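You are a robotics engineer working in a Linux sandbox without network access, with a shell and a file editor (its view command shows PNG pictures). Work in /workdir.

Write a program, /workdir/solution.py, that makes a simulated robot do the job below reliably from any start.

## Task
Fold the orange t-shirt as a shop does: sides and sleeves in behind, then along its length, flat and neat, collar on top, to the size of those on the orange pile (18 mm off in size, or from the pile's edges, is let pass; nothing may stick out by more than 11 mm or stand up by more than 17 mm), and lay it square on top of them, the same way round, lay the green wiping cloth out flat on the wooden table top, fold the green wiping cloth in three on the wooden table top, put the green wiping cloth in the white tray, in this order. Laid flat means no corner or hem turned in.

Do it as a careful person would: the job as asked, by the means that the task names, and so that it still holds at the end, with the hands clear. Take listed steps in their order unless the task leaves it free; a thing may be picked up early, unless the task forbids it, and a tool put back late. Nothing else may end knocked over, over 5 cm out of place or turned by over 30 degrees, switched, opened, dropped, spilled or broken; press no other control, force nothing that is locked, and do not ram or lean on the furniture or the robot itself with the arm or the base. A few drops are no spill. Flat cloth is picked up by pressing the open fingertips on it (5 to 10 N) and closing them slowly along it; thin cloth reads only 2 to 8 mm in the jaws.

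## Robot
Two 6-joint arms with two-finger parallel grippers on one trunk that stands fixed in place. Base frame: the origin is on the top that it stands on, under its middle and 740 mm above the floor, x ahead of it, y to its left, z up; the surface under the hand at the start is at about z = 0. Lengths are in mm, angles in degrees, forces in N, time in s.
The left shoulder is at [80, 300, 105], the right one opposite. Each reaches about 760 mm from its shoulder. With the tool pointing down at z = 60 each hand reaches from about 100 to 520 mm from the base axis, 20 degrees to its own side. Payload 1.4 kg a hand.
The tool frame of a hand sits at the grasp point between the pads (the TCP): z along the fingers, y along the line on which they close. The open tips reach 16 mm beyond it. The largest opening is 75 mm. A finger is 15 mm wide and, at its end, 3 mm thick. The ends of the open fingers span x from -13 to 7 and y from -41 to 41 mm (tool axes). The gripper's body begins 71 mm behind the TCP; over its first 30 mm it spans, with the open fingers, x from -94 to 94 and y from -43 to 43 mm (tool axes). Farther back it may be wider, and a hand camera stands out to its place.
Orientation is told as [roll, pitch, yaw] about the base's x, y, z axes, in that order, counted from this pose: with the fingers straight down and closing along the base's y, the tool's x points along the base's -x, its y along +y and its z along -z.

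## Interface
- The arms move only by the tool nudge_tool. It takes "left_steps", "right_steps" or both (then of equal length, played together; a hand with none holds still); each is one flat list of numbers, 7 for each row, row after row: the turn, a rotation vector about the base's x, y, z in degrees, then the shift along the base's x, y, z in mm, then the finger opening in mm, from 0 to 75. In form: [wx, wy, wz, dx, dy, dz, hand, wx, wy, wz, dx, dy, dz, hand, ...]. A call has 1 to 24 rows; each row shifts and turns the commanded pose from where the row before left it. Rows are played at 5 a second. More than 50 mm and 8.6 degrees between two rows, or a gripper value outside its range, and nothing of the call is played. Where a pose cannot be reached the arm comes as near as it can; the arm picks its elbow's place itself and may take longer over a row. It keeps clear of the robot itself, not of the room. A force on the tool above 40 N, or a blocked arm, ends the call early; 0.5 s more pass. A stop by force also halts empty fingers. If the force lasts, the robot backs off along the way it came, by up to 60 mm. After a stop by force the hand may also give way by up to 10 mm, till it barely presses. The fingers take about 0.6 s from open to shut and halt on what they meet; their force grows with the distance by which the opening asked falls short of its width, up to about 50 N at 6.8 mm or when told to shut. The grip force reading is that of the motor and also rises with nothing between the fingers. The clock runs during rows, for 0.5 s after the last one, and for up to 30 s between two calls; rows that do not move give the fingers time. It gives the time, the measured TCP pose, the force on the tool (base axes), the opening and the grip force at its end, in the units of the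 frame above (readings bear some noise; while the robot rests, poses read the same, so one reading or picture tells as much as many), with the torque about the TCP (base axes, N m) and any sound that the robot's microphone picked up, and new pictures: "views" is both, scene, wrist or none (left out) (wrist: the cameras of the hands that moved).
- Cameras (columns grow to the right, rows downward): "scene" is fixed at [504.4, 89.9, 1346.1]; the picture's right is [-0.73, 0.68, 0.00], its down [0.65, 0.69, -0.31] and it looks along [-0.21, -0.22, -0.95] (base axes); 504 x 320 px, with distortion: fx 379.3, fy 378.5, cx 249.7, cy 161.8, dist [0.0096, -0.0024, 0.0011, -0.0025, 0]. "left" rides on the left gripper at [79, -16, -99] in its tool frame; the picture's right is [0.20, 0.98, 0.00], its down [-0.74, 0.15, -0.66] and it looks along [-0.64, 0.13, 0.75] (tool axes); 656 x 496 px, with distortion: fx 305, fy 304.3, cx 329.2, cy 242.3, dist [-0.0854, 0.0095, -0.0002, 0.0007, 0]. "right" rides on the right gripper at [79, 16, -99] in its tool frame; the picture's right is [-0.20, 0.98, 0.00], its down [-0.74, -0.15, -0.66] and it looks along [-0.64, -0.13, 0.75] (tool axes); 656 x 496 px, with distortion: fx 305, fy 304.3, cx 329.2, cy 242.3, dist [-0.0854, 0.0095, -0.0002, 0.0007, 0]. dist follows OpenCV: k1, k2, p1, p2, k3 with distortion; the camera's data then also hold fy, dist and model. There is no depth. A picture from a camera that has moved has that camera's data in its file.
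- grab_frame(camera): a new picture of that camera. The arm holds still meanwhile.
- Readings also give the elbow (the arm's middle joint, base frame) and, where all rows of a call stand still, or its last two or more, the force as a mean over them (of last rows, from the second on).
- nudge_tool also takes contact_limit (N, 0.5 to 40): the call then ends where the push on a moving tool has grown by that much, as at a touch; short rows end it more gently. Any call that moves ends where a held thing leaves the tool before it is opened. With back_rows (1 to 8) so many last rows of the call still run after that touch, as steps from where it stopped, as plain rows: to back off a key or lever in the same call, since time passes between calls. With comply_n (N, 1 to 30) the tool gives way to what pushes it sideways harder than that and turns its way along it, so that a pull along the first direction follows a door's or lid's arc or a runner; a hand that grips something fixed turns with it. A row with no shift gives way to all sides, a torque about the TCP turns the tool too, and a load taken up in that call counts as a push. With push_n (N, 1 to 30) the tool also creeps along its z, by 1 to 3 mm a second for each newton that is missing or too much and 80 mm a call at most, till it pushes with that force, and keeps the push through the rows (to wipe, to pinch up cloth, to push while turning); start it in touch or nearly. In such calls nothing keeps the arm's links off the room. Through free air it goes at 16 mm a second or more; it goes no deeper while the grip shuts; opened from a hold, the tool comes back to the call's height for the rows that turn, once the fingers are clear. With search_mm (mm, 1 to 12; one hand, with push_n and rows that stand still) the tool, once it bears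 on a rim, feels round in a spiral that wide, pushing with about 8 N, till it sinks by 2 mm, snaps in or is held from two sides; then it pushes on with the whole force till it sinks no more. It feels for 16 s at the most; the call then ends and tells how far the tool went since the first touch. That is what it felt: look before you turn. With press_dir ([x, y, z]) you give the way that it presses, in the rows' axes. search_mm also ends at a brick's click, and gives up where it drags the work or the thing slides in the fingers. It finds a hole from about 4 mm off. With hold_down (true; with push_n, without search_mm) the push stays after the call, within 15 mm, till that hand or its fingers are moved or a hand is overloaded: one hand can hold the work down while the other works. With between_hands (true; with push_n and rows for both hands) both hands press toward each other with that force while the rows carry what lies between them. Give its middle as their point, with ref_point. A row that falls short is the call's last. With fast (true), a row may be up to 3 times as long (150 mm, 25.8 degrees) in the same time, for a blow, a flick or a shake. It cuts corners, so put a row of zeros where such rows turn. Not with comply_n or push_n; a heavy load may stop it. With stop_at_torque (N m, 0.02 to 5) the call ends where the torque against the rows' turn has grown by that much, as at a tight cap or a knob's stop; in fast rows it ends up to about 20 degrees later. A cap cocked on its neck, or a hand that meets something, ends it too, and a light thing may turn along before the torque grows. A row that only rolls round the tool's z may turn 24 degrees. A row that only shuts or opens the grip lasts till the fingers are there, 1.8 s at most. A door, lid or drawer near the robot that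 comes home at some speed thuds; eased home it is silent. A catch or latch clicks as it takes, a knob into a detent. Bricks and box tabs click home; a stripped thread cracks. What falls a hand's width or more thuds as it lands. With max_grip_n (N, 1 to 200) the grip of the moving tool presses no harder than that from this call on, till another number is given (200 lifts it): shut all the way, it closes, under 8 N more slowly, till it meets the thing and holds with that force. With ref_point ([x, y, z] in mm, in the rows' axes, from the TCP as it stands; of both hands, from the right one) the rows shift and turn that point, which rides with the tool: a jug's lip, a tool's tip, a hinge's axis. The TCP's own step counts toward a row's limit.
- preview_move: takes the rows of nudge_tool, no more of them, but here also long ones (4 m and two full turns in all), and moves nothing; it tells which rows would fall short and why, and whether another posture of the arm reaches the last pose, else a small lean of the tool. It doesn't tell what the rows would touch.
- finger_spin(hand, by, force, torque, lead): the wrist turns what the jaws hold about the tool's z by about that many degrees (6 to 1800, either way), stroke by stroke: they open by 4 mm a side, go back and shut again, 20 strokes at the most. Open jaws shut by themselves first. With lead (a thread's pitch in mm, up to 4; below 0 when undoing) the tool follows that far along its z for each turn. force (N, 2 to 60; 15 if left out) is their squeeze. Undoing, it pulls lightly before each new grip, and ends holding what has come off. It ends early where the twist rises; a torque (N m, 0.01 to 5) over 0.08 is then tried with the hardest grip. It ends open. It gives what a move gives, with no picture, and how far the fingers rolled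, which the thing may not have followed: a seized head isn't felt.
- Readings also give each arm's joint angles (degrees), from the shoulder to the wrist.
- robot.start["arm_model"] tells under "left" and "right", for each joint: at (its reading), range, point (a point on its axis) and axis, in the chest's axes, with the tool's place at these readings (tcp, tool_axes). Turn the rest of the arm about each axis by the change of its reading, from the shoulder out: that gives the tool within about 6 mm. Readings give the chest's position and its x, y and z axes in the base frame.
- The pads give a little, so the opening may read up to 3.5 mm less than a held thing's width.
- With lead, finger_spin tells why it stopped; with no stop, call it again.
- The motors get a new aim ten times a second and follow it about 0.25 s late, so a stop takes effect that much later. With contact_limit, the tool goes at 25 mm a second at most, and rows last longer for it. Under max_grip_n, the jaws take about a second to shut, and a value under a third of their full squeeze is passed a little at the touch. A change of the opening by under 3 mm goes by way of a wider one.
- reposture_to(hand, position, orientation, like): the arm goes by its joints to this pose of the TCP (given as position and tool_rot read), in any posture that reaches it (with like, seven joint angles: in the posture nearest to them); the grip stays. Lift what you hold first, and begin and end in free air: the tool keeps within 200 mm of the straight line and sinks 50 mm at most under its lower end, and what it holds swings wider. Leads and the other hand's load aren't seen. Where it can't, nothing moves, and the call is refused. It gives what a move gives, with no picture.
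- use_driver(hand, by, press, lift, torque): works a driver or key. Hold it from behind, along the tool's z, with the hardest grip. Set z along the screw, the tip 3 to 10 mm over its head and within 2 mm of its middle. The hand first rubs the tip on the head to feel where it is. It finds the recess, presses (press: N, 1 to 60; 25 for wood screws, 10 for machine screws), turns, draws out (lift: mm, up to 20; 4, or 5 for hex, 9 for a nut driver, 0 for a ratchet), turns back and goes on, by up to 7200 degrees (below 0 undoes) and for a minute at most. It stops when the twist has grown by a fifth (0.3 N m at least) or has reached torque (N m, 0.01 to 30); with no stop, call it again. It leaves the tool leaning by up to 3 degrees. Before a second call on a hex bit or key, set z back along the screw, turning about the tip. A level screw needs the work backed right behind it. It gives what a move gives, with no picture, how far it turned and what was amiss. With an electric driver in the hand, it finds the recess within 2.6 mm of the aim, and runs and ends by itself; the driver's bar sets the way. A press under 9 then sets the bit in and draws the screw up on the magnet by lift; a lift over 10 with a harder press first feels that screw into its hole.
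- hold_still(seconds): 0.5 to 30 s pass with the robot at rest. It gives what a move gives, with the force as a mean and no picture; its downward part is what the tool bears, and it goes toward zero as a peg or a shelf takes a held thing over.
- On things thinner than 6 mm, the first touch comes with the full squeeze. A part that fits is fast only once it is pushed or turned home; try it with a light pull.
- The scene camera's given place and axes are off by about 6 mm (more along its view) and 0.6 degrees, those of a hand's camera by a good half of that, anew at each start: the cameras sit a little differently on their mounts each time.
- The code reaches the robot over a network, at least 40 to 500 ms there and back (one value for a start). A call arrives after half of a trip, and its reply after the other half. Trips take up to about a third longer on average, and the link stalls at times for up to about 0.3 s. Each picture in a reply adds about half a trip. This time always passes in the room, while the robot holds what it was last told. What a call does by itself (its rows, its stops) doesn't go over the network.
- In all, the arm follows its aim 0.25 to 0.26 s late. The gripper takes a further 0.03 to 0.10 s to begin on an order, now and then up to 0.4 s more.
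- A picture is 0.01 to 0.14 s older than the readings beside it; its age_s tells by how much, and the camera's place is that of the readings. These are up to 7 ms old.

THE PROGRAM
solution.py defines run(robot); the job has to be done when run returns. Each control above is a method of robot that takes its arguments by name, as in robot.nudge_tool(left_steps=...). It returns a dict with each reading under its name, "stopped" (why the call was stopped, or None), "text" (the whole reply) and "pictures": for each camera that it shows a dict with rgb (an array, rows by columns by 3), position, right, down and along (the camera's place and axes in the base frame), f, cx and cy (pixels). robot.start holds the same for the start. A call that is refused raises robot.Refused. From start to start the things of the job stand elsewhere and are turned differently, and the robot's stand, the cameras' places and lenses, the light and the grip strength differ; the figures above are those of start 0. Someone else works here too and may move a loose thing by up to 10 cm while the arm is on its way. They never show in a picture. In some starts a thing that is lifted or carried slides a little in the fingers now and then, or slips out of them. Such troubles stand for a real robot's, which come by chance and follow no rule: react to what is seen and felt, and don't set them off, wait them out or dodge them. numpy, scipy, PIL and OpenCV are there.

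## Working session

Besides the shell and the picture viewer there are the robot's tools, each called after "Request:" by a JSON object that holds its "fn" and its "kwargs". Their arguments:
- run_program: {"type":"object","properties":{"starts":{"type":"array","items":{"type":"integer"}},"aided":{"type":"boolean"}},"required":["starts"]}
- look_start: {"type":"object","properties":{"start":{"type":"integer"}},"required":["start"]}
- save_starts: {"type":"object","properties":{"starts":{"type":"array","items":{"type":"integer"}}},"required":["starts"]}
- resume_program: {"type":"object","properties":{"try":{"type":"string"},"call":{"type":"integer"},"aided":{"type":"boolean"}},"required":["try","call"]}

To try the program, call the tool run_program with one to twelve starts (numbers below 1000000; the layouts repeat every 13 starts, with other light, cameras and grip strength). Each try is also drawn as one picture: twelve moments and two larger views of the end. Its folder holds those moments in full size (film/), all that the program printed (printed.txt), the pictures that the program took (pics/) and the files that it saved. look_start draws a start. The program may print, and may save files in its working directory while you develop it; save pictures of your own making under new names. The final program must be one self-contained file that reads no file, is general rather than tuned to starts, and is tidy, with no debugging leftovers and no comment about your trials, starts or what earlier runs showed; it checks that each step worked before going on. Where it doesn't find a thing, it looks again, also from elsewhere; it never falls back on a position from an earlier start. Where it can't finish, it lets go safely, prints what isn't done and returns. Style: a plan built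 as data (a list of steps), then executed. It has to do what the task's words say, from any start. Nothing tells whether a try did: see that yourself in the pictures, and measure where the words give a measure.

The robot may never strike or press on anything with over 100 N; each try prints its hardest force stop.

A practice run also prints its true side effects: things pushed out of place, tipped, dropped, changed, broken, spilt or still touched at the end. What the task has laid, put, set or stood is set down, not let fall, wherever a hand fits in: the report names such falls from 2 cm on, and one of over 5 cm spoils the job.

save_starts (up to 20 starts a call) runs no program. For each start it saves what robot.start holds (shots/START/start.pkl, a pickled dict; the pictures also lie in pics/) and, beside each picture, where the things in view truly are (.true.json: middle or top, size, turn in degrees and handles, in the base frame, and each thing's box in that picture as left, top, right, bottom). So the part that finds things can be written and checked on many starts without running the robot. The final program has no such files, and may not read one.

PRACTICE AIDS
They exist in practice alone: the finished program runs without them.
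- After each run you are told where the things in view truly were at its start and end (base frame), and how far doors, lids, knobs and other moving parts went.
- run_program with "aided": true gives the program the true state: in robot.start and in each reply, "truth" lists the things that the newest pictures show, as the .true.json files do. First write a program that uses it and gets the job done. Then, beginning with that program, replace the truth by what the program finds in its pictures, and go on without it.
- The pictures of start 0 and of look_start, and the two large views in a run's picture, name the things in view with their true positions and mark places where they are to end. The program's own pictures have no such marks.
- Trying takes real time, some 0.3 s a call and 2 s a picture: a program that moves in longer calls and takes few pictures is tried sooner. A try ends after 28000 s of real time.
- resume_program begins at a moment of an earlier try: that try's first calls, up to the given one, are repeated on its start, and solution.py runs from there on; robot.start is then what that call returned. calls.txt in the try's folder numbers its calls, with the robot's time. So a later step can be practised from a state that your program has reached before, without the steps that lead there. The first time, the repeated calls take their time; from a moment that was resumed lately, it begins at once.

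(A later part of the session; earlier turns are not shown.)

```bash
cd /workdir; cat src/e_hand.py src/dev.py
```

```text
# ---------------------------------------------------------------- handling

HOVER = 42.0
HELD = 0.6
HANDED = {"left": 1, "right": -1}


class Setback(Exception):
    """A step did not work out; it may be tried again."""


def check(condition, otherwise):
    if not condition:
        raise Setback(otherwise)


def ease(t):
    return (1 - math.cos(math.pi * t)) / 2


def on_edge(xy, normal):
    """Finds the edge that faces `normal` near a point."""
    frame = Frame(xy, normal)

    def locate(points):
        local = frame.local(points)
        near = local[(np.abs(local[:, 1]) < 14) & (np.abs(local[:, 0]) < 30), 0]
        return frame.place(np.median(near), 0) if len(near) >= 5 else None
    return locate


def by_corner(xy, normal, toward, back):
    """Finds the point of that edge that lies `back` short of the corner in the direction `toward`."""
    def locate(points):
        edge = on_edge(xy - 12 * along(toward), normal)(points)
        if edge is None:
            return None
        end = on_edge(edge - 24 * along(normal) + (back + 12) * along(toward), toward)(points)
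        return edge + (12 if end is None else (end - edge) @ along(toward) - back) * along(toward)
    return locate


def at_tip(xy, normal, inset):
    """Finds the point `inset` inside the outermost one toward `normal` near a point."""
    def locate(points):
        near = points[np.linalg.norm(points - xy, axis=1) < 35]
        reach = near @ along(normal)
        return near[reach > reach.max() - 2].mean(axis=0) - inset * along(normal) if len(near) >= 12 else None
    return locate


class Grip:
    """A pinch: the inner finger rests `bite` inside an edge point, and the outer one comes to it from `outside` that point."""

    def __init__(self, edge, normal, bite, heading, locate=None, lean=None, outside=8.0):
        self.edge, self.normal, self.bite, self.heading = np.array(edge), normal, bite, heading
        self.locate, self.lean = locate or on_edge(edge, normal), lean
        self.span = (bite + outside) / abs(along(heading + 90) @ along(normal))
        self.pose = self.shift = None

    @property
    def jaws(self):
        """Where the jaws meet, on the map."""
        return self.edge - self.bite * along(self.normal)


def side_of(patch, frame, u, sign):
    """How far the patch reaches from the frame's axis at u, on the side `sign`."""
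    local = frame.local(patch.outline)
    return (local[np.abs(local[:, 0] - u) < 8, 1] * sign).max(initial=0)


def side_grips(patch, frame, way, bite, back, skews=(0, 0)):
    """A grip for each hand on the two side edges, `back` short of the far end (way +1) or of the near end (way -1)."""
    u, grips = way * ((frame.local(patch.outline)[:, 0] * way).max() - back), {}
    for (side, sign), skew in zip(HANDED.items(), skews):
        normal = frame.heading + 90 * sign
        edge = frame.place(u, sign * side_of(patch, frame, u - 16 * way, sign))
        grips[side] = Grip(edge, normal, bite, frame.heading + skew, by_corner(edge, normal, frame.heading + 90 - 90 * way, back))
    return grips


def sight(rig, side, colour):
    tip = rig.read(side).tip
    return Sighting(rig.look(side), colour, tip, *rig.offsets.at(side, tip), 0.6 * rig.contact(side, tip))


def learn(rig, side, sighting):
    log("reg", side, sighting.pivot, "pred", rig.offsets.at(side, sighting.pivot)[0], sighting.error, round(sighting.fit, 2))  #dev
    if sighting.fit > 0.6:
        rig.offsets.add(side, sighting.pivot[:2] + sighting.shift, sighting.shift)


def carry(rig, paths, **options):
    """Moves hands that hold cloth."""
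    stop = rig.move(paths, **options)
    show(rig, "carry", paths)  #dev
    check(stop is None, stop)


def settle(rig, goals, speed=80.0):
    """Corrects the hands once for what their readings lag behind the goals."""
    lag = {side: np.clip(rig.read(side).tip - goal.tip, -15, 15) * [1, 1, 0] for side, goal in goals.items()}
    if max(np.linalg.norm(v) for v in lag.values()) > 3:
        carry(rig, {side: [rig.aim[side].shifted(-lag[side])] for side in goals}, speed=speed)


def pinching_tool(arm, grip):
    """The tool's axes for a grip: within reach, and with the outer finger no higher than the inner one."""
    if grip.lean is not None:
        return tool_axes(grip.heading, grip.lean)
    low, high = (at_height(grip.jaws - grip.shift, z) for z in (5, HOVER + 15))
    tool = arm.eased(high, arm.eased(low, tool_axes(grip.heading)))
    if tool[2, 1] * np.sign(tool[:2, 1] @ along(grip.normal)) < 0.03:
        return tool
    return tool_axes(grip.heading, max(arm.easy_lean(tip, grip.heading, most=44) for tip in (low, high)))


def pinch(rig, patch, grips, force=5.0, sure=True):
    """Takes hold of a cloth with one hand or both, and leaves in each grip the pose that holds it."""
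    for side, grip in grips.items():
        grip.shift = rig.offsets.at(side, grip.jaws)[0]
    tools = {side: pinching_tool(rig.arms[side], grip) for side, grip in grips.items()}

    def pose(side, shut, height=0.0):
        grip, tool = grips[side], tools[side]
        outer = tool[:, 1] * np.sign(tool[:2, 1] @ along(grip.normal))
        opening = 0 if shut else grip.span
        xy = grip.jaws - grip.shift + opening * unit(outer[:2])
        return Pose(at_height(xy, rig.contact(side, xy) + height) - outer * opening / 2, tool, opening)

    stop = rig.travel({side: pose(side, False, HOVER) for side in grips})
    show(rig, "above", grips)  #dev
    check(stop is None, stop)
    for side, grip in grips.items():
        sighting = sight(rig, side, patch.colour)
        align(patch, [sighting])
        learn(rig, side, sighting)
        edge = grip.locate(sighting.cast(patch.level)[0])
        log("edge", side, grip.edge, edge, "head", round(grip.heading), "lean", grip.lean, "normal", round(grip.normal))  #dev
        check(edge is not None or sighting.fit > 0.6 or not sure, "the cloth is not where it was seen")
        grip.edge, grip.shift = grip.edge if edge is None else edge, sighting.shift
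    rig.move({side: [pose(side, False, 26), pose(side, False, 14)] for side in grips})
    lag = {side: np.clip(rig.read(side).tip - rig.aim[side].tip, -12, 12) * [1, 1, 0] for side in grips}
    rig.move({side: [pose(side, False).shifted(-lag[side]), rig.pressing(side, pose(side, False).shifted(-lag[side]), 0.8 * force)]
              for side in grips})
    show(rig, "press", grips); [wrist(rig, s, "press") for s in grips]  #dev
    rig.move({side: [rig.pressing(side, pose(side, True).shifted(-lag[side]), force)] for side in grips}, grip_speed=35, speed=60)
    show(rig, "shut", grips); [wrist(rig, s, "shut") for s in grips]  #dev
    for side, grip in grips.items():
        grip.pose = pose(side, True)
    rig.move({side: [grip.pose.shifted(8 * UP)] for side, grip in grips.items()})
    show(rig, "held", grips)  #dev
    if min(rig.read(side).opening for side in grips) < HELD:
        let_go(rig, {side: grip.normal for side, grip in grips.items()})
        raise Setback("the fingers shut on nothing")


def let_go(rig, ways, opening=22.0, slide=30.0):
    """Opens each hand and draws it away from the cloth, first level toward the heading given, then up."""
    def path(side):
        start, way = rig.aim[side], at_height(along(ways[side]), 0)
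        rise = abs(start.tool[2, 1]) * opening / 2
        return [start.shifted(way + rise * UP, opening), start.shifted(slide * way + (rise + 2) * UP, opening),
                start.shifted((slide + 6) * way + 55 * UP, opening)]

    if rig.move({side: path(side) for side in ways}, grip_speed=60, speed=120):
        rig.move({side: path(side) for side in ways}, grip_speed=60, speed=120)
    show(rig, "free", ways)  #dev


def put_down(rig):
    """Lowers whatever the hands hold to the table and lets go."""
    holding = [side for side in SIDES if rig.aim[side].opening < 5 and rig.read(side).opening > HELD]
    if holding:
        rig.move({side: [rig.tilted(side, rig.aim[side].tip[:2], 20, rig.aim[side].tool)] for side in holding})
        let_go(rig, {side: 90 * HANDED[side] for side in holding})
    low = [side for side in SIDES if rig.aim[side].tip[2] < 60]
    if low:
        rig.move({side: [rig.aim[side].shifted((65 - rig.aim[side].tip[2]) * UP, 22)] for side in low})


def slide(rig, side, start, end, spin=0.0, thickness=0.0):
    """Presses the shut fingertips on a cloth and draws it over the table."""
    start, end = rig.offsets.to_arm(side, start), rig.offsets.to_arm(side, end)
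    end, heading = end + 6 * unit(end - start), rig.arms[side].outward(start)
    poses = [rig.pose(side, xy, rig.contact(side, xy) + thickness, heading + t * spin, 0)
             for t in np.linspace(0, 1, 6) for xy in [start + (end - start) * t]]
    rig.travel({side: poses[0].shifted(50 * UP)})
    rig.move({side: [poses[0]] + [rig.pressing(side, pose, 5.0) for pose in poses] + [poses[-1].shifted(50 * UP)]}, speed=120)


def held_tool(side, heading, spin=0.0, tilt=0.0):
    """A hand on a side edge, turned about the upright by `spin` and leaning outward by `tilt`."""
    return turn(at_height(along(heading), 0), -HANDED[side] * tilt) @ tool_axes(heading + spin)


class Berth:
    """Where a folded cloth is to be laid: on a block, at the height `top`, with the hands' spin and tilt there."""

    def __init__(self, block, top, thickness, spins, tilts, aside=0.0):
        self.block, self.top, self.thickness, self.spins, self.tilts = block, top, thickness, spins, tilts
        self.aside, self.shifts = aside, {}

    def pose(self, rig, side, u, v, z, opening=0):
        xy = self.block.frame.place(u, v + self.aside)
        xy = xy - self.shifts.get(side, rig.offsets.at(side, xy)[0])
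        tool = held_tool(side, self.block.frame.heading, self.spins[side], self.tilts[side])
        return rig.tilted(side, xy, self.top + z + rig.contact(side, xy), tool, opening)

    def survey(self, rig, u, v):
        """Each hand looks at the block from just above the place where it will let go."""
        goals = {side: self.pose(rig, side, u, sign * v, self.thickness + 45, 70) for side, sign in HANDED.items()}
        rig.travel({side: rig.tilted(side, goal.tip[:2] + [-20, -40], goal.tip[2] + 60, goal.tool, 70) for side, goal in goals.items()})
        stop = rig.travel(goals)
        show(rig, "survey")  #dev
        check(stop is None, stop)
        sightings = {side: sight(rig, side, self.block.colour) for side in SIDES}
        align(self.block, list(sightings.values()))
        log("block", self.block.pose, [t for t in rig.reply.get("truth", []) if t["name"].startswith(("folded", "white"))][:1])  #dev
        for side, sighting in sightings.items():
            learn(rig, side, sighting)
            self.shifts[side] = sighting.shift
        rig.travel({side: rig.pose(side, xy, 170) for side, xy in (("left", (420, 30)), ("right", (400, -220)))})


def hand_over(rig, grips, frame, length, berth, overhang, dip, drop):
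    """Lifts a folded cloth by its far fold till it hangs, and lays it on the berth from the near edge on."""
    local = {side: frame.local(grip.jaws) * [1, 1.03] for side, grip in grips.items()}
    hang = length / 2 + np.mean([at[0] for at in local.values()])
    log("jaws", local, "hang", round(hang))  #dev

    def lifted(side, share, z):
        grip = grips[side]
        spin = wrap(grip.heading - frame.heading)
        tool = held_tool(side, frame.heading, spin + (berth.spins[side] - spin) * share, berth.tilts[side] * share)
        return rig.tilted(side, grip.pose.tip[:2] - 0.6 * hang * share ** 2 * along(frame.heading), z, tool, 0)

    def laid(side, u, z):
        return berth.pose(rig, side, local[side][0] - hang + u, local[side][1], z)

    high = berth.top + hang + 45
    carry(rig, {side: [lifted(side, share, 15 + share * hang) for share in (0.25, 0.5, 0.75, 1)] + [lifted(side, 1, high)]
                for side in grips}, speed=170)
    snap(rig, "hang"); [wrist(rig, s, "hang") for s in grips]  #dev
    rig.obstacles[berth.block] = berth.top + berth.thickness
    carry(rig, {side: [laid(side, -overhang, hang + 40)] for side in grips}, speed=200)
    path = [(4 - overhang, hang - dip), (15, hang - dip - 10)]
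    path += [tuple(p) for p in np.linspace(path[-1], (hang - dip - 5, drop + 4), 6)[1:]] + [(hang, drop)]
    carry(rig, {side: [laid(side, u, z) for u, z in path] for side in grips}, speed=130)
    settle(rig, {side: laid(side, hang, drop) for side in grips})
    snap(rig, "laid", z=berth.top); [wrist(rig, s, "laid") for s in grips]  #dev


# ---- development helpers
import pickle, time, os
from PIL import Image
class Spy:
    def __init__(self, robot):
        self._r=robot; self.start=robot.start; self.Refused=robot.Refused; self.log=[]; self.rig=None; self.t0=time.time(); self.n=0
    def __getattr__(self,name):
        f=getattr(self._r,name)
        def g(**kw):
            t=time.time(); r=f(**kw); self.n+=1
            e={k:v for k,v in r.items() if k not in ('pictures',)}
            e['name']=name; e['kw']=kw; e['wall']=time.time()-t; e['n']=self.n
            e['pictures']={c:{k:v for k,v in p.items() if k!='rgb'} for c,p in r.get('pictures',{}).items()}
            if self.rig: e['aim']={s:(p.tip.copy(),p.tool.copy(),p.opening) for s,p in self.rig.aim.items()}
            self.log.append(e); pickle.dump(self.log,open('log.pkl','wb'))
            return r
        return g
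LOG=open('log.txt','a')
def log(*a): print(*a,file=LOG,flush=True)
def begin(robot):
    np.set_printoptions(precision=1,suppress=True,linewidth=200)
    spy=Spy(robot); rig=Rig(spy); spy.rig=rig
    if robot.start['clock']>0:
        for s in SIDES:
            if robot.start[s+'_gripper_force']>10: rig.aim[s].opening=0.0
    return rig
def show(rig,tag,sides=SIDES):
    out=f"{rig.robot.n:3d} {tag:8s} t={rig.reply['clock']:.1f}"
    for s in sides:
        m=rig.read(s); a=rig.aim[s]
        out+=f" |{s[0]} {m.tip} err{m.tip-a.tip} rot{turn_between(a.tool,m.tool)} F{np.array(rig.reply[s+'_force'])} w{rig.reply[s+'_grip_width']}"
    log(out,rig.reply['stopped'] or '',*[l for l in rig.reply['text'].splitlines() if 'out of reach' in l])
def truth(rig,name='orange t-shirt'):
    for t in rig.reply.get('truth',[]):
        if t['name']==name: return t
TOP=Grid((-50,760),(450,-760)[::-1],1.5)
def snap(rig,tag,cam='scene',z=2):
    c=rig.look(cam)
    save_top(rig,c,tag,z); return c
def save_top(rig,c,tag,z=2):
    Image.fromarray(TOP.draw(c,c.rgb,z,cv2.INTER_CUBIC)).save(f'top_{rig.robot.n:03d}_{tag}.png')

def which(robot):
    import glob
    p=robot.start['pictures']['scene']['position']
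    return int(min(CAMS,key=lambda k:np.linalg.norm(np.array(CAMS[k])-p)))
CAMS={0: [504.4, 89.9, 1346.1], 1: [657.8, 113.0, 1298.2], 2: [538.9, 39.7, 1346.7], 3: [221.1, 33.4, 1367.3], 4: [371.0, 203.2, 1333.9], 5: [231.8, 300.6, 1301.3], 6: [-83.5, 68.6, 1317.0], 7: [182.2, 162.7, 1345.7], 8: [295.8, 113.9, 1351.2], 9: [238.7, -38.4, 1376.9], 10: [242.8, -23.6, 1384.8], 11: [586.4, 89.8, 1326.5], 12: [473.3, -31.8, 1370.1], 13: [461.3, 89.8, 1353.7], 14: [414.0, 115.2, 1352.2], 15: [185.5, 184.8, 1338.6], 16: [258.2, -22.1, 1375.0], 17: [376.7, 205.4, 1329.9], 18: [323.6, 127.8, 1357.2], 19: [261.7, 149.4, 1353.6], 20: [201.1, 102.3, 1362.0], 21: [164.5, 70.5, 1359.2], 22: [216.5, 106.3, 1353.1], 23: [347.6, 185.0, 1341.0], 24: [416.5, 158.6, 1342.9], 25: [482.9, 178.9, 1326.6], 26: [125.7, 239.5, 1317.8], 27: [359.0, 260.8, 1313.8], 28: [257.8, 142.1, 1353.8], 29: [18.8, 227.9, 1297.1], 30: [507.2, 139.2, 1332.9], 31: [293.5, 139.6, 1355.1], 32: [393.2, 206.7, 1331.2], 33: [217.7, 83.1, 1367.0], 34: [246.1, 135.0, 1347.4], 35: [255.8, 132.2, 1347.1], 36: [252.5, 170.5, 1347.2], 37: [257.2, -9.7, 1384.2], 38: [331.2, 185.3, 1342.0], 39: [373.1, 159.1, 1347.9]}

def wrist(rig,side,tag):
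    c=rig.look(side); Image.fromarray(c.rgb).save(f'w_{rig.robot.n:03d}_{tag}.png'); return c
def report(rig,c,name,z):
    save_top(rig,c,'s',z); T=truth(rig,name)
    if T: log('TRUTH',rig.robot.n,rig.reply['clock'],{k:v for k,v in T.items() if k in('centre','top_z','own_corners','neck','lies_open')})
def profile(P,F,us=(40,100,170,250,330,410,465)):
    return [[int(round(side_of(P,F,u,sg))) for u in us] for sg in (1,-1)]
def clearance(p): return (p.tcp+HULL@p.tool.T)[:,2].min()
def dump(rig):
    s='right'; A=rig.pose(s,(420,-250),3,0,60)
    rig.travel({s:A.shifted(30*UP)}); rig.move({s:[rig.pressing(s,A,6),rig.pressing(s,A.shifted(.1*UP,0),6)]},grip_speed=80)
    rig.travel({s:rig.pose(s,(560,-250),380,None,0)}); rig.travel({s:rig.pose(s,(800,-290),230,None,0)}); rig.move({s:[rig.aim[s].shifted(UP,60)]},grip_speed=200)
    rig.travel({s:rig.pose(s,(500,-300),200,None,60)})
def attempt(rig,job,f,tries=2,**kw):
    for k in range(tries):
        log('STEP',f.__name__,kw,'call',rig.robot.n)
        try: return f(rig,job,**kw) or True
        except Setback as e: log('SETBACK',e); put_down(rig)
    return False
```

```bash
cd /workdir; for s in 0 8; do echo == $s; grep -v "^reg\|above\|press" runs/014_start$s/log.txt | cut -c1-230; done
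```

```text
== 0
TRUTH 2 2.0 {'centre': [423.0, -229.0, 2.0], 'top_z': 7.0, 'own_corners': [[686.0, -51.0, 2.0], [679.0, -416.0, 3.0], [291.0, -501.0, 3.0], [301.0, 48.0, 3.0]], 'lies_open': 1.0, 'neck': [199.0, -225.0, 2.0]}
STEP lay_flat {'rounds': 5} call 8
TRUTH 10 19.9 {'centre': [230.0, -614.0, 20.0], 'top_z': 58.0, 'own_corners': [[243.0, -724.0, 3.0], [199.0, -675.0, 1.0], [108.0, -598.0, 4.0], [307.0, -653.0, 1.0]], 'lies_open': 0.28}
green [ 203.2 -618.2] 25888.0 [([132.0, -548.0], 90, 0.05), ([84.0, -602.0], 87, 0.71), ([142.0, -690.0], 125, 0.01), ([208.0, -724.0], 125, 0.02), ([314.0, -578.0], 105, 1.0)]
edge right [ 104.  -600.9] None head -89 lean 0.0 normal -179
 16 shut     t=26.7 |r [ 157.7 -588.1    4.2] err[-6.8 -0.8 10.7] rot[-0.8  0.3  0.3] F[-2.1  1.3  5.1] w2.9 
 18 held     t=27.8 |r [ 160.7 -586.1    8.2] err[-3.4  3.7 -3.4] rot[0.4 0.5 0.1] F[-0.8 -0.5  0.6] w2.9 
 22 carry    t=35.7 |r [ 325.3 -474.8   17.2] err[-4.7  5.2  1.2] rot[0.2 0.3 0.4] F[-1.4  0.7  0.1] w2.7 
TRUTH 23 35.7 {'centre': [282.0, -294.0, 14.0], 'top_z': 47.0, 'own_corners': [[255.0, -134.0, 1.0], [304.0, -229.0, 1.0], [326.0, -482.0, 12.0], [321.0, -324.0, 1.0]], 'lies_open': 0.37}
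green [ 260.4 -285.3] 34760.0 [([252.0, -123.0], 105, 1.0), ([284.0, -479.0], 57, 0.51), ([336.0, -218.0], 132, 0.0)]
tail [ 248. -122.] 361
edge left [ 248.1 -142. ] None head 1 lean 21.0 normal 91
SETBACK the cloth is not where it was seen
 27 free     t=41.4 |r [ 329.8 -512.1   71.8] err[-0.2  3.9 -3.2] rot[ 0.3  0.5 -0.1] F[-1.5  1.  -0.5] w21.5 
TRUTH 30 44.6 {'centre': [281.0, -296.0, 13.0], 'top_z': 46.0, 'own_corners': [[255.0, -137.0, 1.0], [304.0, -231.0, 1.0], [316.0, -509.0, 1.0], [321.0, -326.0, 1.0]], 'lies_open': 0.39}
green [ 261.8 -294.5] 36380.0 [([252.0, -126.0], 108, 0.94), ([294.0, -501.0], 80, 0.23), ([336.0, -218.0], 131, 0.0)]
TRUTH 32 47.2 {'centre': [281.0, -296.0, 13.0], 'top_z': 46.0, 'own_corners': [[255.0, -137.0, 1.0], [304.0, -231.0, 1.0], [316.0, -509.0, 1.0], [321.0, -326.0, 1.0]], 'lies_open': 0.39}
green [ 261.6 -294.4] 36484.0 [([252.0, -126.0], 108, 0.95), ([294.0, -501.0], 80, 0.22), ([336.0, -218.0], 131, 0.0)]
edge right [ 285.3 -483.1] [ 268.1 -487.8] head 28 lean 0.0 normal -62
 38 shut     t=54.0 |r [ 293.  -468.3    3. ] err[ 11.1 -13.3   8.6] rot[-3.  -2.4  0.4] F[ 1.  -2.   7.5] w7.0 
 40 held     t=55.5 |r [ 285.1 -461.6    8. ] err[-0.9 -1.7 -3.3] rot[-0.5  0.3  0.3] F[ 0.1 -0.1  0.2] w2.7 
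 44 carry    t=63.1 |r [ 326.7 -475.1   17.4] err[-3.3  4.9  1.4] rot[0.1 0.4 0.5] F[-2.4  1.5  0.3] w2.3 
TRUTH 45 63.1 {'centre': [358.0, -328.0, 10.0], 'top_z': 37.0, 'own_corners': [[286.0, -117.0, 4.0], [417.0, -204.0, 14.0], [333.0, -488.0, 18.0], [351.0, -369.0, 2.0]], 'lies_open': 0.37}
green [ 330.6 -299.1] 33964.0 [([393.0, -214.0], 130, 0.0), ([268.0, -123.0], 71, 0.67), ([330.0, -500.0], 102, 0.41)]
tail [ 268. -122.] 357
edge left [ 276.2 -140.2] None head 4 lean 30.0 normal 94
 51 shut     t=69.0 |l [ 299.2 -187.2   16.7] err[ 7.3 -8.8 37.6] rot[-3.5 -2.6  0.1] F[-0.6 -2.  11.8] w0.0 
 53 held     t=70.1 |l [ 301.1 -187.7   19.3] err[0.5 3.6 4.4] rot[ 0.7 -0.1 -0. ] F[-0.6  0.1  2.2] w0.0 
 54 free     t=72.6 |l [ 296.9 -154.7   60.7] err[-1.4  0.7 -9.3] rot[ 0.8 -0.2  0.1] F[ 0.2 -1.4 -0.2] w22.2 
SETBACK the fingers shut on nothing
 56 free     t=75.6 |r [ 329.6 -513.6   71.9] err[-0.4  2.4 -3.1] rot[ 0.   0.4 -0.2] F[-2.   2.5 -0.8] w21.7 
TRUTH 58 77.4 {'centre': [358.0, -329.0, 9.0], 'top_z': 34.0, 'own_corners': [[285.0, -114.0, 7.0], [425.0, -203.0, 1.0], [322.0, -530.0, 1.0], [351.0, -373.0, 2.0]], 'lies_open': 0.4}
green [ 331.  -303.8] 36368.0 [([401.0, -208.0], 119, 0.03), ([266.0, -120.0], 67, 0.62), ([328.0, -534.0], 64, 0.63)]
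edge right [ 320.  -515.3] [ 324.8 -511.4] head 20 lean 0.0 normal -70
 64 shut     t=84.2 |r [ 348.2 -492.     3. ] err[  6.8 -13.9  10.8] rot[-2.9 -1.6  0.4] F[ 1.7 -2.1  6.9] w8.8 
 66 held     t=85.3 |r [ 339.8 -485.7    7.2] err[-4.  -2.1 -4.8] rot[-0.1  1.   0.2] F[ 0.9 -0.9 -0.9] w8.7 
 70 carry    t=93.2 |r [ 324.5 -473.6   18.2] err[-5.5  6.4  2.2] rot[0.4 0.7 0.1] F[-1.7  0.3 -0.2] w3.2 
TRUTH 71 93.2 {'centre': [318.0, -320.0, 11.0], 'top_z': 45.0, 'own_corners': [[309.0, -101.0, 1.0], [354.0, -254.0, 2.0], [313.0, -483.0, 18.0], [330.0, -415.0, 2.0]], 'lies_open': 0.37}
green [ 289.8 -296.3] 34444.0 [([355.0, -242.0], 114, 0.02), ([286.0, -105.0], 101, 1.0), ([236.0, -126.0], 123, 0.02), ([272.0, -484.0], 96, 1.0), ([318.0, -486.0], 108, 0.74), ([355.0, -356.0], 137, 0.0)]
tail [ 280. -104.] 372
edge left [ 274.8 -123.3] [ 277.6 -123.9] head -18 lean 21.0 normal 72
 77 shut     t=99.2 |l [ 292.1 -168.3   14.1] err[  4.4 -11.7  33.2] rot[-4.4 -1.6 -0.4] F[-1.7  2.9  6.8] w0.0 
 79 held     t=100.2 |l [ 293.2 -173.7   16.3] err[ 0.4 -0.1  1.7] rot[-0.2  0.1 -0.1] F[-0.9  4.4  2.1] w0.0 
 80 free     t=102.8 |l [ 302.5 -140.7   64.3] err[-1.5 -1.3 -5.3] rot[0.5 0.1 0. ] F[ 0.3 -0.7  0.4] w22.1 
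SETBACK the fingers shut on nothing
 82 free     t=105.9 |r [ 330.6 -513.6   75.3] err[0.6 2.4 0.3] rot[-0.  -0.  -0.1] F[-1.   1.  -1.5] w22.0 
TRUTH 84 107.8 {'centre': [318.0, -322.0, 9.0], 'top_z': 31.0, 'own_corners': [[317.0, -101.0, 1.0], [354.0, -256.0, 2.0], [298.0, -515.0, 1.0], [332.0, -418.0, 2.0]], 'lies_open': 0.41}
green [ 290.4 -308.7] 37900.0 [([355.0, -242.0], 120, 0.0), ([294.0, -105.0], 103, 1.0), ([242.0, -122.0], 118, 0.08), ([274.0, -518.0], 92, 0.96), ([328.0, -490.0], 135, 0.0), ([357.0, -354.0], 141, 0.0)]
edge right [ 279.2 -498.5] [ 272.8 -495.1] head -12 lean 0.0 normal -102
 90 shut     t=114.0 |r [ 311.4 -472.3    3.6] err[  1.5 -10.9   9.7] rot[-2.  -0.2  0.3] F[ 0.3 -3.2  7.2] w7.0 
 92 held     t=115.5 |r [ 309.  -464.8    6.7] err[-2.9  0.1 -4.9] rot[0.  1.  0.1] F[0.3 0.  0.5] w2.5 
 96 carry    t=123.2 |r [ 326.  -476.4   17.5] err[-4.   3.6  1.5] rot[0.1 0.4 0.6] F[-2.1  1.6  0.7] w2.2 
TRUTH 97 123.2 {'centre': [307.0, -317.0, 11.0], 'top_z': 45.0, 'own_corners': [[268.0, -105.0, 1.0], [287.0, -214.0, 2.0], [316.0, -488.0, 14.0], [397.0, -383.0, 2.0]], 'lies_open': 0.45}
green [ 283.3 -302.1] 42348.0 [([246.0, -109.0], 102, 1.0), ([187.0, -148.0], 122, 0.02), ([275.0, -488.0], 92, 0.23), ([316.0, -498.0], 103, 0.48), ([388.0, -326.0], 125, 0.01)]
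tail [ 244. -108.] 374
edge left [ 240.9 -127.8] [ 242.8 -127.3] head -7 lean 24.0 normal 83
103 shut     t=129.4 |l [ 256.2 -174.5   14.3] err[ 4.1 -8.5 32.8] rot[-4.  -1.5 -0.3] F[-1.3  3.   7.7] w0.2 
105 held     t=130.6 |l [ 258.8 -178.2   19. ] err[0.2 2.4 4.5] rot[-0.3  0.2 -0.1] F[-0.1 -1.8  0.2] w0.2 
== 8
TRUTH 2 1.9 {'centre': [401.0, -233.0, 2.0], 'top_z': 7.0, 'own_corners': [[662.0, -52.0, 2.0], [659.0, -417.0, 3.0], [272.0, -506.0, 3.0], [276.0, 42.0, 3.0]], 'lies_open': 1.0, 'neck': [177.0, -231.0, 2.0]}
STEP lay_flat {'rounds': 5} call 8
TRUTH 10 17.8 {'centre': [136.0, -647.0, 18.0], 'top_z': 46.0, 'own_corners': [[155.0, -756.0, 9.0], [110.0, -717.0, 1.0], [3.0, -608.0, 6.0], [206.0, -686.0, 6.0]], 'lies_open': 0.27}
green [ 126.4 -647.8] 22216.0 [([7.0, -598.0], 65, 0.39), ([74.0, -724.0], 107, 0.47), ([138.0, -749.0], 96, 0.88), ([232.0, -618.0], 105, 1.0)]
edge right [  26.5 -602. ] [  16.3 -606.2] head -104 lean 0.0 normal 166
 16 shut     t=26.5 |r [  47.  -612.6    7.4] err[-11.3   0.2  19.2] rot[-1.4  1.9  0.3] F[-2.6  1.8 10.8] w1.7 
 18 held     t=28.1 |r [  51.7 -612.7   13.2] err[-4.6  3.6  1.5] rot[0.1 0.8 0.2] F[-0.1  1.9  0.9] w1.7 
 22 carry    t=36.8 |r [ 326.  -476.    17.2] err[-4.   4.   1.2] rot[0.1 0.4 0.5] F[-2.   1.3 -0.4] w1.6 
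TRUTH 23 36.8 {'centre': [318.0, -259.0, 9.0], 'top_z': 30.0, 'own_corners': [[263.0, -118.0, 3.0], [365.0, -157.0, 1.0], [327.0, -480.0, 28.0], [237.0, -254.0, 1.0]], 'lies_open': 0.43}
green [ 309.4 -272.9] 37636.0 [([364.0, -120.0], 137, 0.0), ([314.0, -94.0], 125, 0.0), ([265.0, -122.0], 102, 0.71), ([235.0, -260.0], 112, 0.01), ([312.0, -473.0], 89, 0.76)]
tail [312. -94.] 382
edge left [ 313.3 -114. ] [ 333.1 -111.3] head 1 lean 21.0 normal 91
 29 shut     t=44.5 |l [ 315.7 -146.6    8.6] err[ 7.7 -9.1 38.6] rot[-4.  -2.6 -0.1] F[-1.9  3.2  9.6] w0.0 
 31 held     t=46.3 |l [ 320.3 -153.1   17.3] err[1.5 0.9 2.7] rot[-0.1  0.3  0. ] F[-1.2  3.5 -0.8] w0.0 
 32 free     t=48.9 |l [ 315.7 -118.6   62.2] err[-2.1 -0.6 -7.3] rot[0.7 0.  0.1] F[-1.   1.5 -1. ] w21.9 
SETBACK the fingers shut on nothing
 34 free     t=52.4 |r [ 328.9 -514.2   71.5] err[-1.1  1.8 -3.5] rot[ 0.1  0.3 -0.3] F[-1.3  1.7 -1. ] w21.4 
TRUTH 36 54.4 {'centre': [317.0, -259.0, 8.0], 'top_z': 27.0, 'own_corners': [[259.0, -114.0, 4.0], [362.0, -159.0, 1.0], [319.0, -483.0, 27.0], [237.0, -255.0, 1.0]], 'lies_open': 0.44}
green [ 309.  -275.1] 36752.0 [([359.0, -116.0], 131, 0.0), ([306.0, -94.0], 139, 0.0), ([261.0, -114.0], 99, 0.99), ([236.0, -306.0], 124, 0.0), ([304.0, -480.0], 98, 0.75)]
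TRUTH 38 57.4 {'centre': [317.0, -259.0, 8.0], 'top_z': 27.0, 'own_corners': [[259.0, -114.0, 4.0], [362.0, -159.0, 1.0], [319.0, -483.0, 27.0], [237.0, -255.0, 1.0]], 'lies_open': 0.44}
green [ 306.9 -275.1] 37972.0 [([359.0, -116.0], 132, 0.0), ([306.0, -94.0], 137, 0.0), ([261.0, -116.0], 101, 0.95), ([235.0, -260.0], 114, 0.01), ([306.0, -480.0], 99, 0.77)]
edge right [ 301.8 -460.2] [ 312.3 -459.7] head 11 lean 0.0 normal -79
 44 shut     t=65.8 |r [ 325.9 -444.3    0.9] err[  6.7 -14.6  11.7] rot[-3.  -1.3  0.6] F[ 0.8 -3.   8.2] w1.9 
 46 held     t=67.3 |r [ 316.6 -436.5    5.9] err[-4.1 -2.6 -5.5] rot[-0.4  1.3  0.2] F[-0.4 -0.3  0.2] w1.9 
 50 carry    t=76.1 |r [ 326.  -474.7   18.1] err[-4.   5.3  2.1] rot[0.2 0.6 0.6] F[-2.2  1.5 -0.5] w1.9 
TRUTH 51 76.1 {'centre': [304.0, -290.0, 13.0], 'top_z': 45.0, 'own_corners': [[316.0, -107.0, 1.0], [340.0, -152.0, 8.0], [313.0, -466.0, 1.0], [302.0, -347.0, 1.0]], 'lies_open': 0.34}
green [ 293.  -277.6] 29372.0 [([304.0, -115.0], 102, 1.0), ([221.0, -144.0], 114, 0.48), ([320.0, -476.0], 104, 0.89)]
tail [ 296. -114.] 359
edge left [ 290.3 -133.2] [ 298.5 -130.8] head -17 lean 21.0 normal 73
 57 shut     t=84.3 |l [ 279.9 -166.1    9.5] err[  7.3 -13.7  40.5] rot[-5.  -2.2 -0.2] F[-1.7  2.6 10.2] w1.6 
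 59 held     t=86.0 |l [ 280.7 -172.1   19.9] err[-0.6  3.   5.4] rot[-0.2  0.1 -0.2] F[-1.4  2.8 -0.8] w1.6 
 60 carry    t=88.8 |l [ 222.4 -132.7  255.1] err[ 2.5 -2.4 -4.9] rot[ 0.5 -0.4 -0. ] F[ 0.6  0.3 -0.7] w1.6 |r [ 282.5 -443.7  260.4] err[1.7 0.5 0.4] rot[ 0.4  0.1 -0.3] F[ 1.2 -0.7  2.9] w1.9 
 64 carry    t=93.5 |l [456.1 -85.1  29.6] err[-4.2 -1.6  2.6] rot[ 0.2 -0.1 -0.3] F[-3.   0.6 -1.3] w1.5 |r [ 516.  -398.    31.6] err[-5.3 -0.6  4.6] rot[-0.1  0.7 -0. ] F[-1.4  0.7 -0.5] w1.9 
 67 free     t=97.2 |l [478.  -54.   76.2] err[-2.4 -0.3 -5.8] rot[ 0.6  0.7 -0.2] F[ 3.4 -3.1  0.5] w21.7 |r [ 552.3 -415.9   77.9] err[ 1.1  1.7 -4.1] rot[ 0.1  0.5 -0.2] F[ 2.4 -0.3  1.4] w22.1 
TRUTH 69 99.3 {'centre': [417.0, -248.0, 5.0], 'top_z': 34.0, 'own_corners': [[293.0, -58.0, 7.0], [510.0, -66.0, 5.0], [504.0, -419.0, 1.0], [312.0, -442.0, 1.0]], 'lies_open': 0.86}
green [ 397.2 -244.9] 79840.0 [([488.0, -66.0], 113, 0.35), ([292.0, -64.0], 110, 0.87), ([310.0, -433.0], 118, 0.21), ([496.0, -416.0], 136, 0.0)]
flat? [ 399.1 -243. ] 4 226 365 0.869 [ 6.4 12.9 18.5 16.2]
pair [292.  -64.2] [ 310.  -433.3] 375.0 1.78 23.01026692712303
edge left [305.6 -78.9] [309.  -72.7] head 3 lean 12.0 normal 93
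edge right [ 321.5 -417. ] [ 317.2 -418.4] head 6 lean 0.0 normal -84
 77 shut     t=107.9 |l [ 298.8 -114.5    5.3] err[ 1.  -9.8 30.5] rot[-4.1 -0.9 -0.1] F[-1.8  3.5  7.5] w0.0 |r [ 321.  -395.3    1. ] err[ 3.9 -4.4 10.6] rot[-0.4 -0.8  0. ] F[ 1.4 -1.2  8.5] w0.1 
 80 held     t=110.2 |l [ 299.9 -117.7   13.1] err[-2.1  3.1 -0.8] rot[ 0.1  0.4 -0.1] F[-0.2  0.4 -0.5] w0.0 |r [ 316.4 -392.3    4.9] err[-4.7  0.6 -6.3] rot[0.7 1.3 0.2] F[-0.4 -0.3 -1. ] w0.1 
 81 free     t=112.6 |l [295.6 -84.2  59.5] err[-4.6  0.6 -9.4] rot[ 0.8  0.6 -0.1] F[-0.1  0.4 -1.1] w22.0 |r [ 323.5 -425.7   59.5] err[-1.4  2.9 -6.7] rot[ 0.6  1.2 -0.2] F[ 0.   0.7 -0.8] w21.8 
SETBACK the fingers shut on nothing
TRUTH 83 114.8 {'centre': [417.0, -245.0, 4.0], 'top_z': 33.0, 'own_corners': [[295.0, -52.0, 6.0], [511.0, -68.0, 4.0], [504.0, -419.0, 1.0], [305.0, -436.0, 1.0]], 'lies_open': 0.86}
green [ 397.7 -243.6] 80340.0 [([492.0, -68.0], 118, 0.13), ([292.0, -58.0], 107, 0.99), ([302.0, -426.0], 115, 0.41), ([494.0, -419.0], 139, 0.0)]
flat? [ 402.5 -242.1] 1 230 367 0.874 [ 8.6  5.3 20.7 23.1]
pair [292.2 -58.2] [ 302.2 -425.8] 375.0 2.21 20.58870887911454
edge left [305.2 -73.5] [307.7 -66.7] head 3 lean 9.0 normal 93
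edge right [ 315.3 -410.6] [ 312.4 -413.4] head -1 lean 0.0 normal -91
 91 shut     t=123.5 |l [ 298.2 -108.2    4.2] err[-1.4 -7.4 28.8] rot[-3.6 -0.3 -0.2] F[-1.7  3.2  7. ] w0.0 |r [ 318.  -393.7    0.8] err[ 3.8 -6.3 10.2] rot[-0.7 -0.6  0.2] F[ 1.1 -1.7  9.1] w0.1 
 94 held     t=125.7 |l [ 300.  -112.4   13. ] err[-1.   2.7 -0.8] rot[ 0.2  0.4 -0.1] F[-2.   3.8 -0.9] w0.0 |r [ 314.  -387.4    5.3] err[-5.   0.1 -5.9] rot[ 0.2  1.5 -0. ] F[-0.7  0.2 -1.2] w0.1 
 95 free     t=128.5 |l [295.3 -78.8  58.1] err[ -3.7   0.3 -10.7] rot[ 0.8  0.7 -0.1] F[-0.8  0.3 -1.5] w21.9 |r [ 316.2 -421.2   61.2] err[-2.1  2.3 -5.1] rot[ 0.2  0.9 -0.1] F[ 0.3  1.  -1.1] w21.9 
SETBACK the fingers shut on nothing
TRUTH 97 130.5 {'centre': [416.0, -242.0, 4.0], 'top_z': 31.0, 'own_corners': [[297.0, -45.0, 5.0], [513.0, -70.0, 4.0], [504.0, -419.0, 1.0], [300.0, -429.0, 1.0]], 'lies_open': 0.87}
green [ 396.8 -240.6] 80780.0 [([494.0, -68.0], 122, 0.05), ([296.0, -51.0], 105, 1.0), ([298.0, -420.0], 115, 0.39), ([492.0, -418.0], 135, 0.0)]
flat? [ 403.1 -239. ] -1 237 367 0.879 [12.9  4.1 22.4 30. ]
pair [296.  -50.9] [ 298.2 -419.8] 375.0 2.16 19.834006983604304
edge left [308.6 -66.4] [310.6 -61.7] head -3 lean 9.0 normal 87
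edge right [ 311.6 -404.9] [ 307.9 -407. ] head 0 lean 0.0 normal -90
105 shut     t=139.1 |l [ 298.3 -101.2    4.3] err[ 0.7 -8.2 28.3] rot[-4.  -0.6 -0.2] F[-1.5  2.4  7.9] w0.1 |r [ 314.5 -385.4    1.3] err[ 4.2 -4.9 10.4] rot[-0.5 -0.6 -0. ] F[ 1.1 -1.8  6.6] w0.0 
108 held     t=141.5 |l [ 299.9 -105.1   13.3] err[-0.4  3.  -0.4] rot[-0.2  0.3  0. ] F[-2.2  3.9 -1.6] w0.1 |r [ 309.6 -381.8    5.2] err[-5.1 -0.5 -6. ] rot[0.2 1.5 0.4] F[-0.4  0.4 -2.1] w0.0 
109 free     t=144.1 |l [299.  -72.8  59.9] err[-3.4 -0.7 -8.9] rot[0.7 0.9 0.2] F[-0.2  0.1 -0.6] w22.1 |r [ 313.3 -415.8   60.8] err[-1.2  1.5 -5.4] rot[ 0.3  1.  -0. ] F[ 0.3  0.3 -1.4] w21.7 
SETBACK the fingers shut on nothing
SETBACK the green cloth does not lie flat
TRUTH 111 145.8 {'centre': [415.0, -238.0, 4.0], 'top_z': 30.0, 'own_corners': [[301.0, -39.0, 6.0], [513.0, -71.0, 3.0], [506.0, -421.0, 1.0], [293.0, -421.0, 1.0]], 'lies_open': 0.86}
green [ 396.6 -237. ] 81060.0 [([497.0, -66.0], 120, 0.09), ([298.0, -45.0], 104, 1.0), ([292.0, -412.0], 117, 0.27), ([490.0, -416.0], 137, 0.0)]
STEP fold_third {'way': -1} call 111
TRUTH 112 145.8 {'centre': [415.0, -238.0, 4.0], 'top_z': 30.0, 'own_corners': [[301.0, -39.0, 6.0], [513.0, -71.0, 3.0], [506.0, -421.0, 1.0], [293.0, -421.0, 1.0]], 'lies_open': 0.86}
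green [ 396.6 -237. ] 81048.0 [([497.0, -66.0], 123, 0.04), ([298.0, -45.0], 104, 1.0), ([292.0, -412.0], 117, 0.27), ([490.0, -416.0], 137, 0.0)]
cloth [ 404.2 -235.2] -2 242 367
edge left [304.8 -61.5] [307.8 -58.7] head -93 lean 6.0 normal 177
edge right [ 290.1 -399.6] [ 305.  -401.2] head -91 lean 0.0 normal 179
120 shut     t=155.4 |l [320.3 -63.9   1.9] err[-5.  -5.8 24.2] rot[-2.  -0.9 -0. ] F[-2.7  1.6  7.1] w0.1 |r [ 323.3 -402.     1.6] err[-5.1  2.8 12.9] rot[0.9 0.2 0.5] F[-3.7  0.6  9.7] w0.0 
123 held     t=158.0 |l [322.5 -63.9   5.5] err[0. 0. 0.] rot[0. 0. 0.] F[ 0.2 -0.3  0.4] w0.1 |r [ 333.3 -401.7    7.7] err[0. 0. 0.] rot[0. 0. 0.] F[-0.6  0.5 -0.8] w0.0 stopped in row 1 (right hand): the held thing left the too
124 free     t=160.5 |l [287.3 -58.2  50.7] err[ 0.7  3.6 -9.9] rot[ 0.8  0.6 -0. ] F[-0.8  0.6 -0.2] w22.1 |r [ 295.6 -397.8   57.4] err[-1.7  3.3 -5.3] rot[ 0.5  0.7 -0.2] F[ 0.8 -0.1 -2. ] w22.1 
SETBACK the fingers shut on nothing
STEP fold_third {'way': -1} call 124
TRUTH 128 164.3 {'centre': [410.0, -232.0, 3.0], 'top_z': 17.0, 'own_corners': [[281.0, -40.0, 7.0], [508.0, -68.0, 2.0], [536.0, -417.0, 1.0], [292.0, -419.0, 1.0]], 'lies_open': 0.91}
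green [ 394.4 -232.6] 84696.0 [([488.0, -46.0], 110, 0.87), ([278.0, -46.0], 107, 0.99), ([290.0, -410.0], 110, 0.87), ([521.0, -406.0], 127, 0.01)]
cloth [ 400.9 -229.9] -1 259 373
edge left [290.1 -54.8] [289.6 -58.3] head -95 lean 3.0 normal 175
edge right [ 281.4 -399.3] [ 302.6 -398.8] head -92 lean 0.0 normal 178
```

```bash
cd /workdir; ls runs/014_start8/ | tr '\n' ' '; cat tools/mont.py; python tools/mont.py 4 480 runs/014_start8/w_028* runs/014_start8/w_030* runs/014_start8/w_056* runs/014_start8/w_058* runs/014_start8/w_075* runs/014_start8/w_078* runs/014_start8/w_076* runs/014_start8/w_079* runs/014_start0/w_050* runs/014_start0/w_052* runs/014_start0/w_076* runs/014_start0/w_078*
```

```text
log.pkl log.txt pics printed.txt solution.py top_002_s.png top_010_s.png top_023_s.png top_036_s.png top_038_s.png top_051_s.png top_061_hang.png top_069_s.png top_083_s.png top_097_s.png top_111_s.png top_112_s.png top_128_s.png w_015_press.png w_017_shut.png w_028_press.png w_030_shut.png w_043_press.png w_045_shut.png w_056_press.png w_058_shut.png w_062_hang.png w_063_hang.png w_065_laid.png w_066_laid.png w_075_press.png w_076_press.png w_078_shut.png w_079_shut.png w_089_press.png w_090_press.png w_092_shut.png w_093_shut.png w_103_press.png w_104_press.png w_106_shut.png w_107_shut.png w_118_press.png w_119_press.png w_121_shut.png w_122_shut.png import sys
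from PIL import Image, ImageDraw
def mont(files,out,cols=3,w=500):
    import os
    if os.path.exists(out): os.remove(out)
    files=[f for f in files if os.path.exists(f)]
    ims=[Image.open(f).convert('RGB') for f in files]
    h=max(int(w*i.size[1]/i.size[0]) for i in ims)
    W=Image.new('RGB',(w*cols,h*((len(ims)+cols-1)//cols)))
    for k,(f,i) in enumerate(zip(files,ims)):
        i=i.resize((w,int(w*i.size[1]/i.size[0])),Image.LANCZOS)
        ImageDraw.Draw(i).text((4,4),f.split('/')[-1][:-4],fill=(0,0,255))
        W.paste(i,(w*(k%cols),h*(k//cols)))
    W.save(out)
if __name__=='__main__':
    mont(sys.argv[3:],'/workdir/v/a.png',int(sys.argv[1]),int(sys.argv[2]))
```

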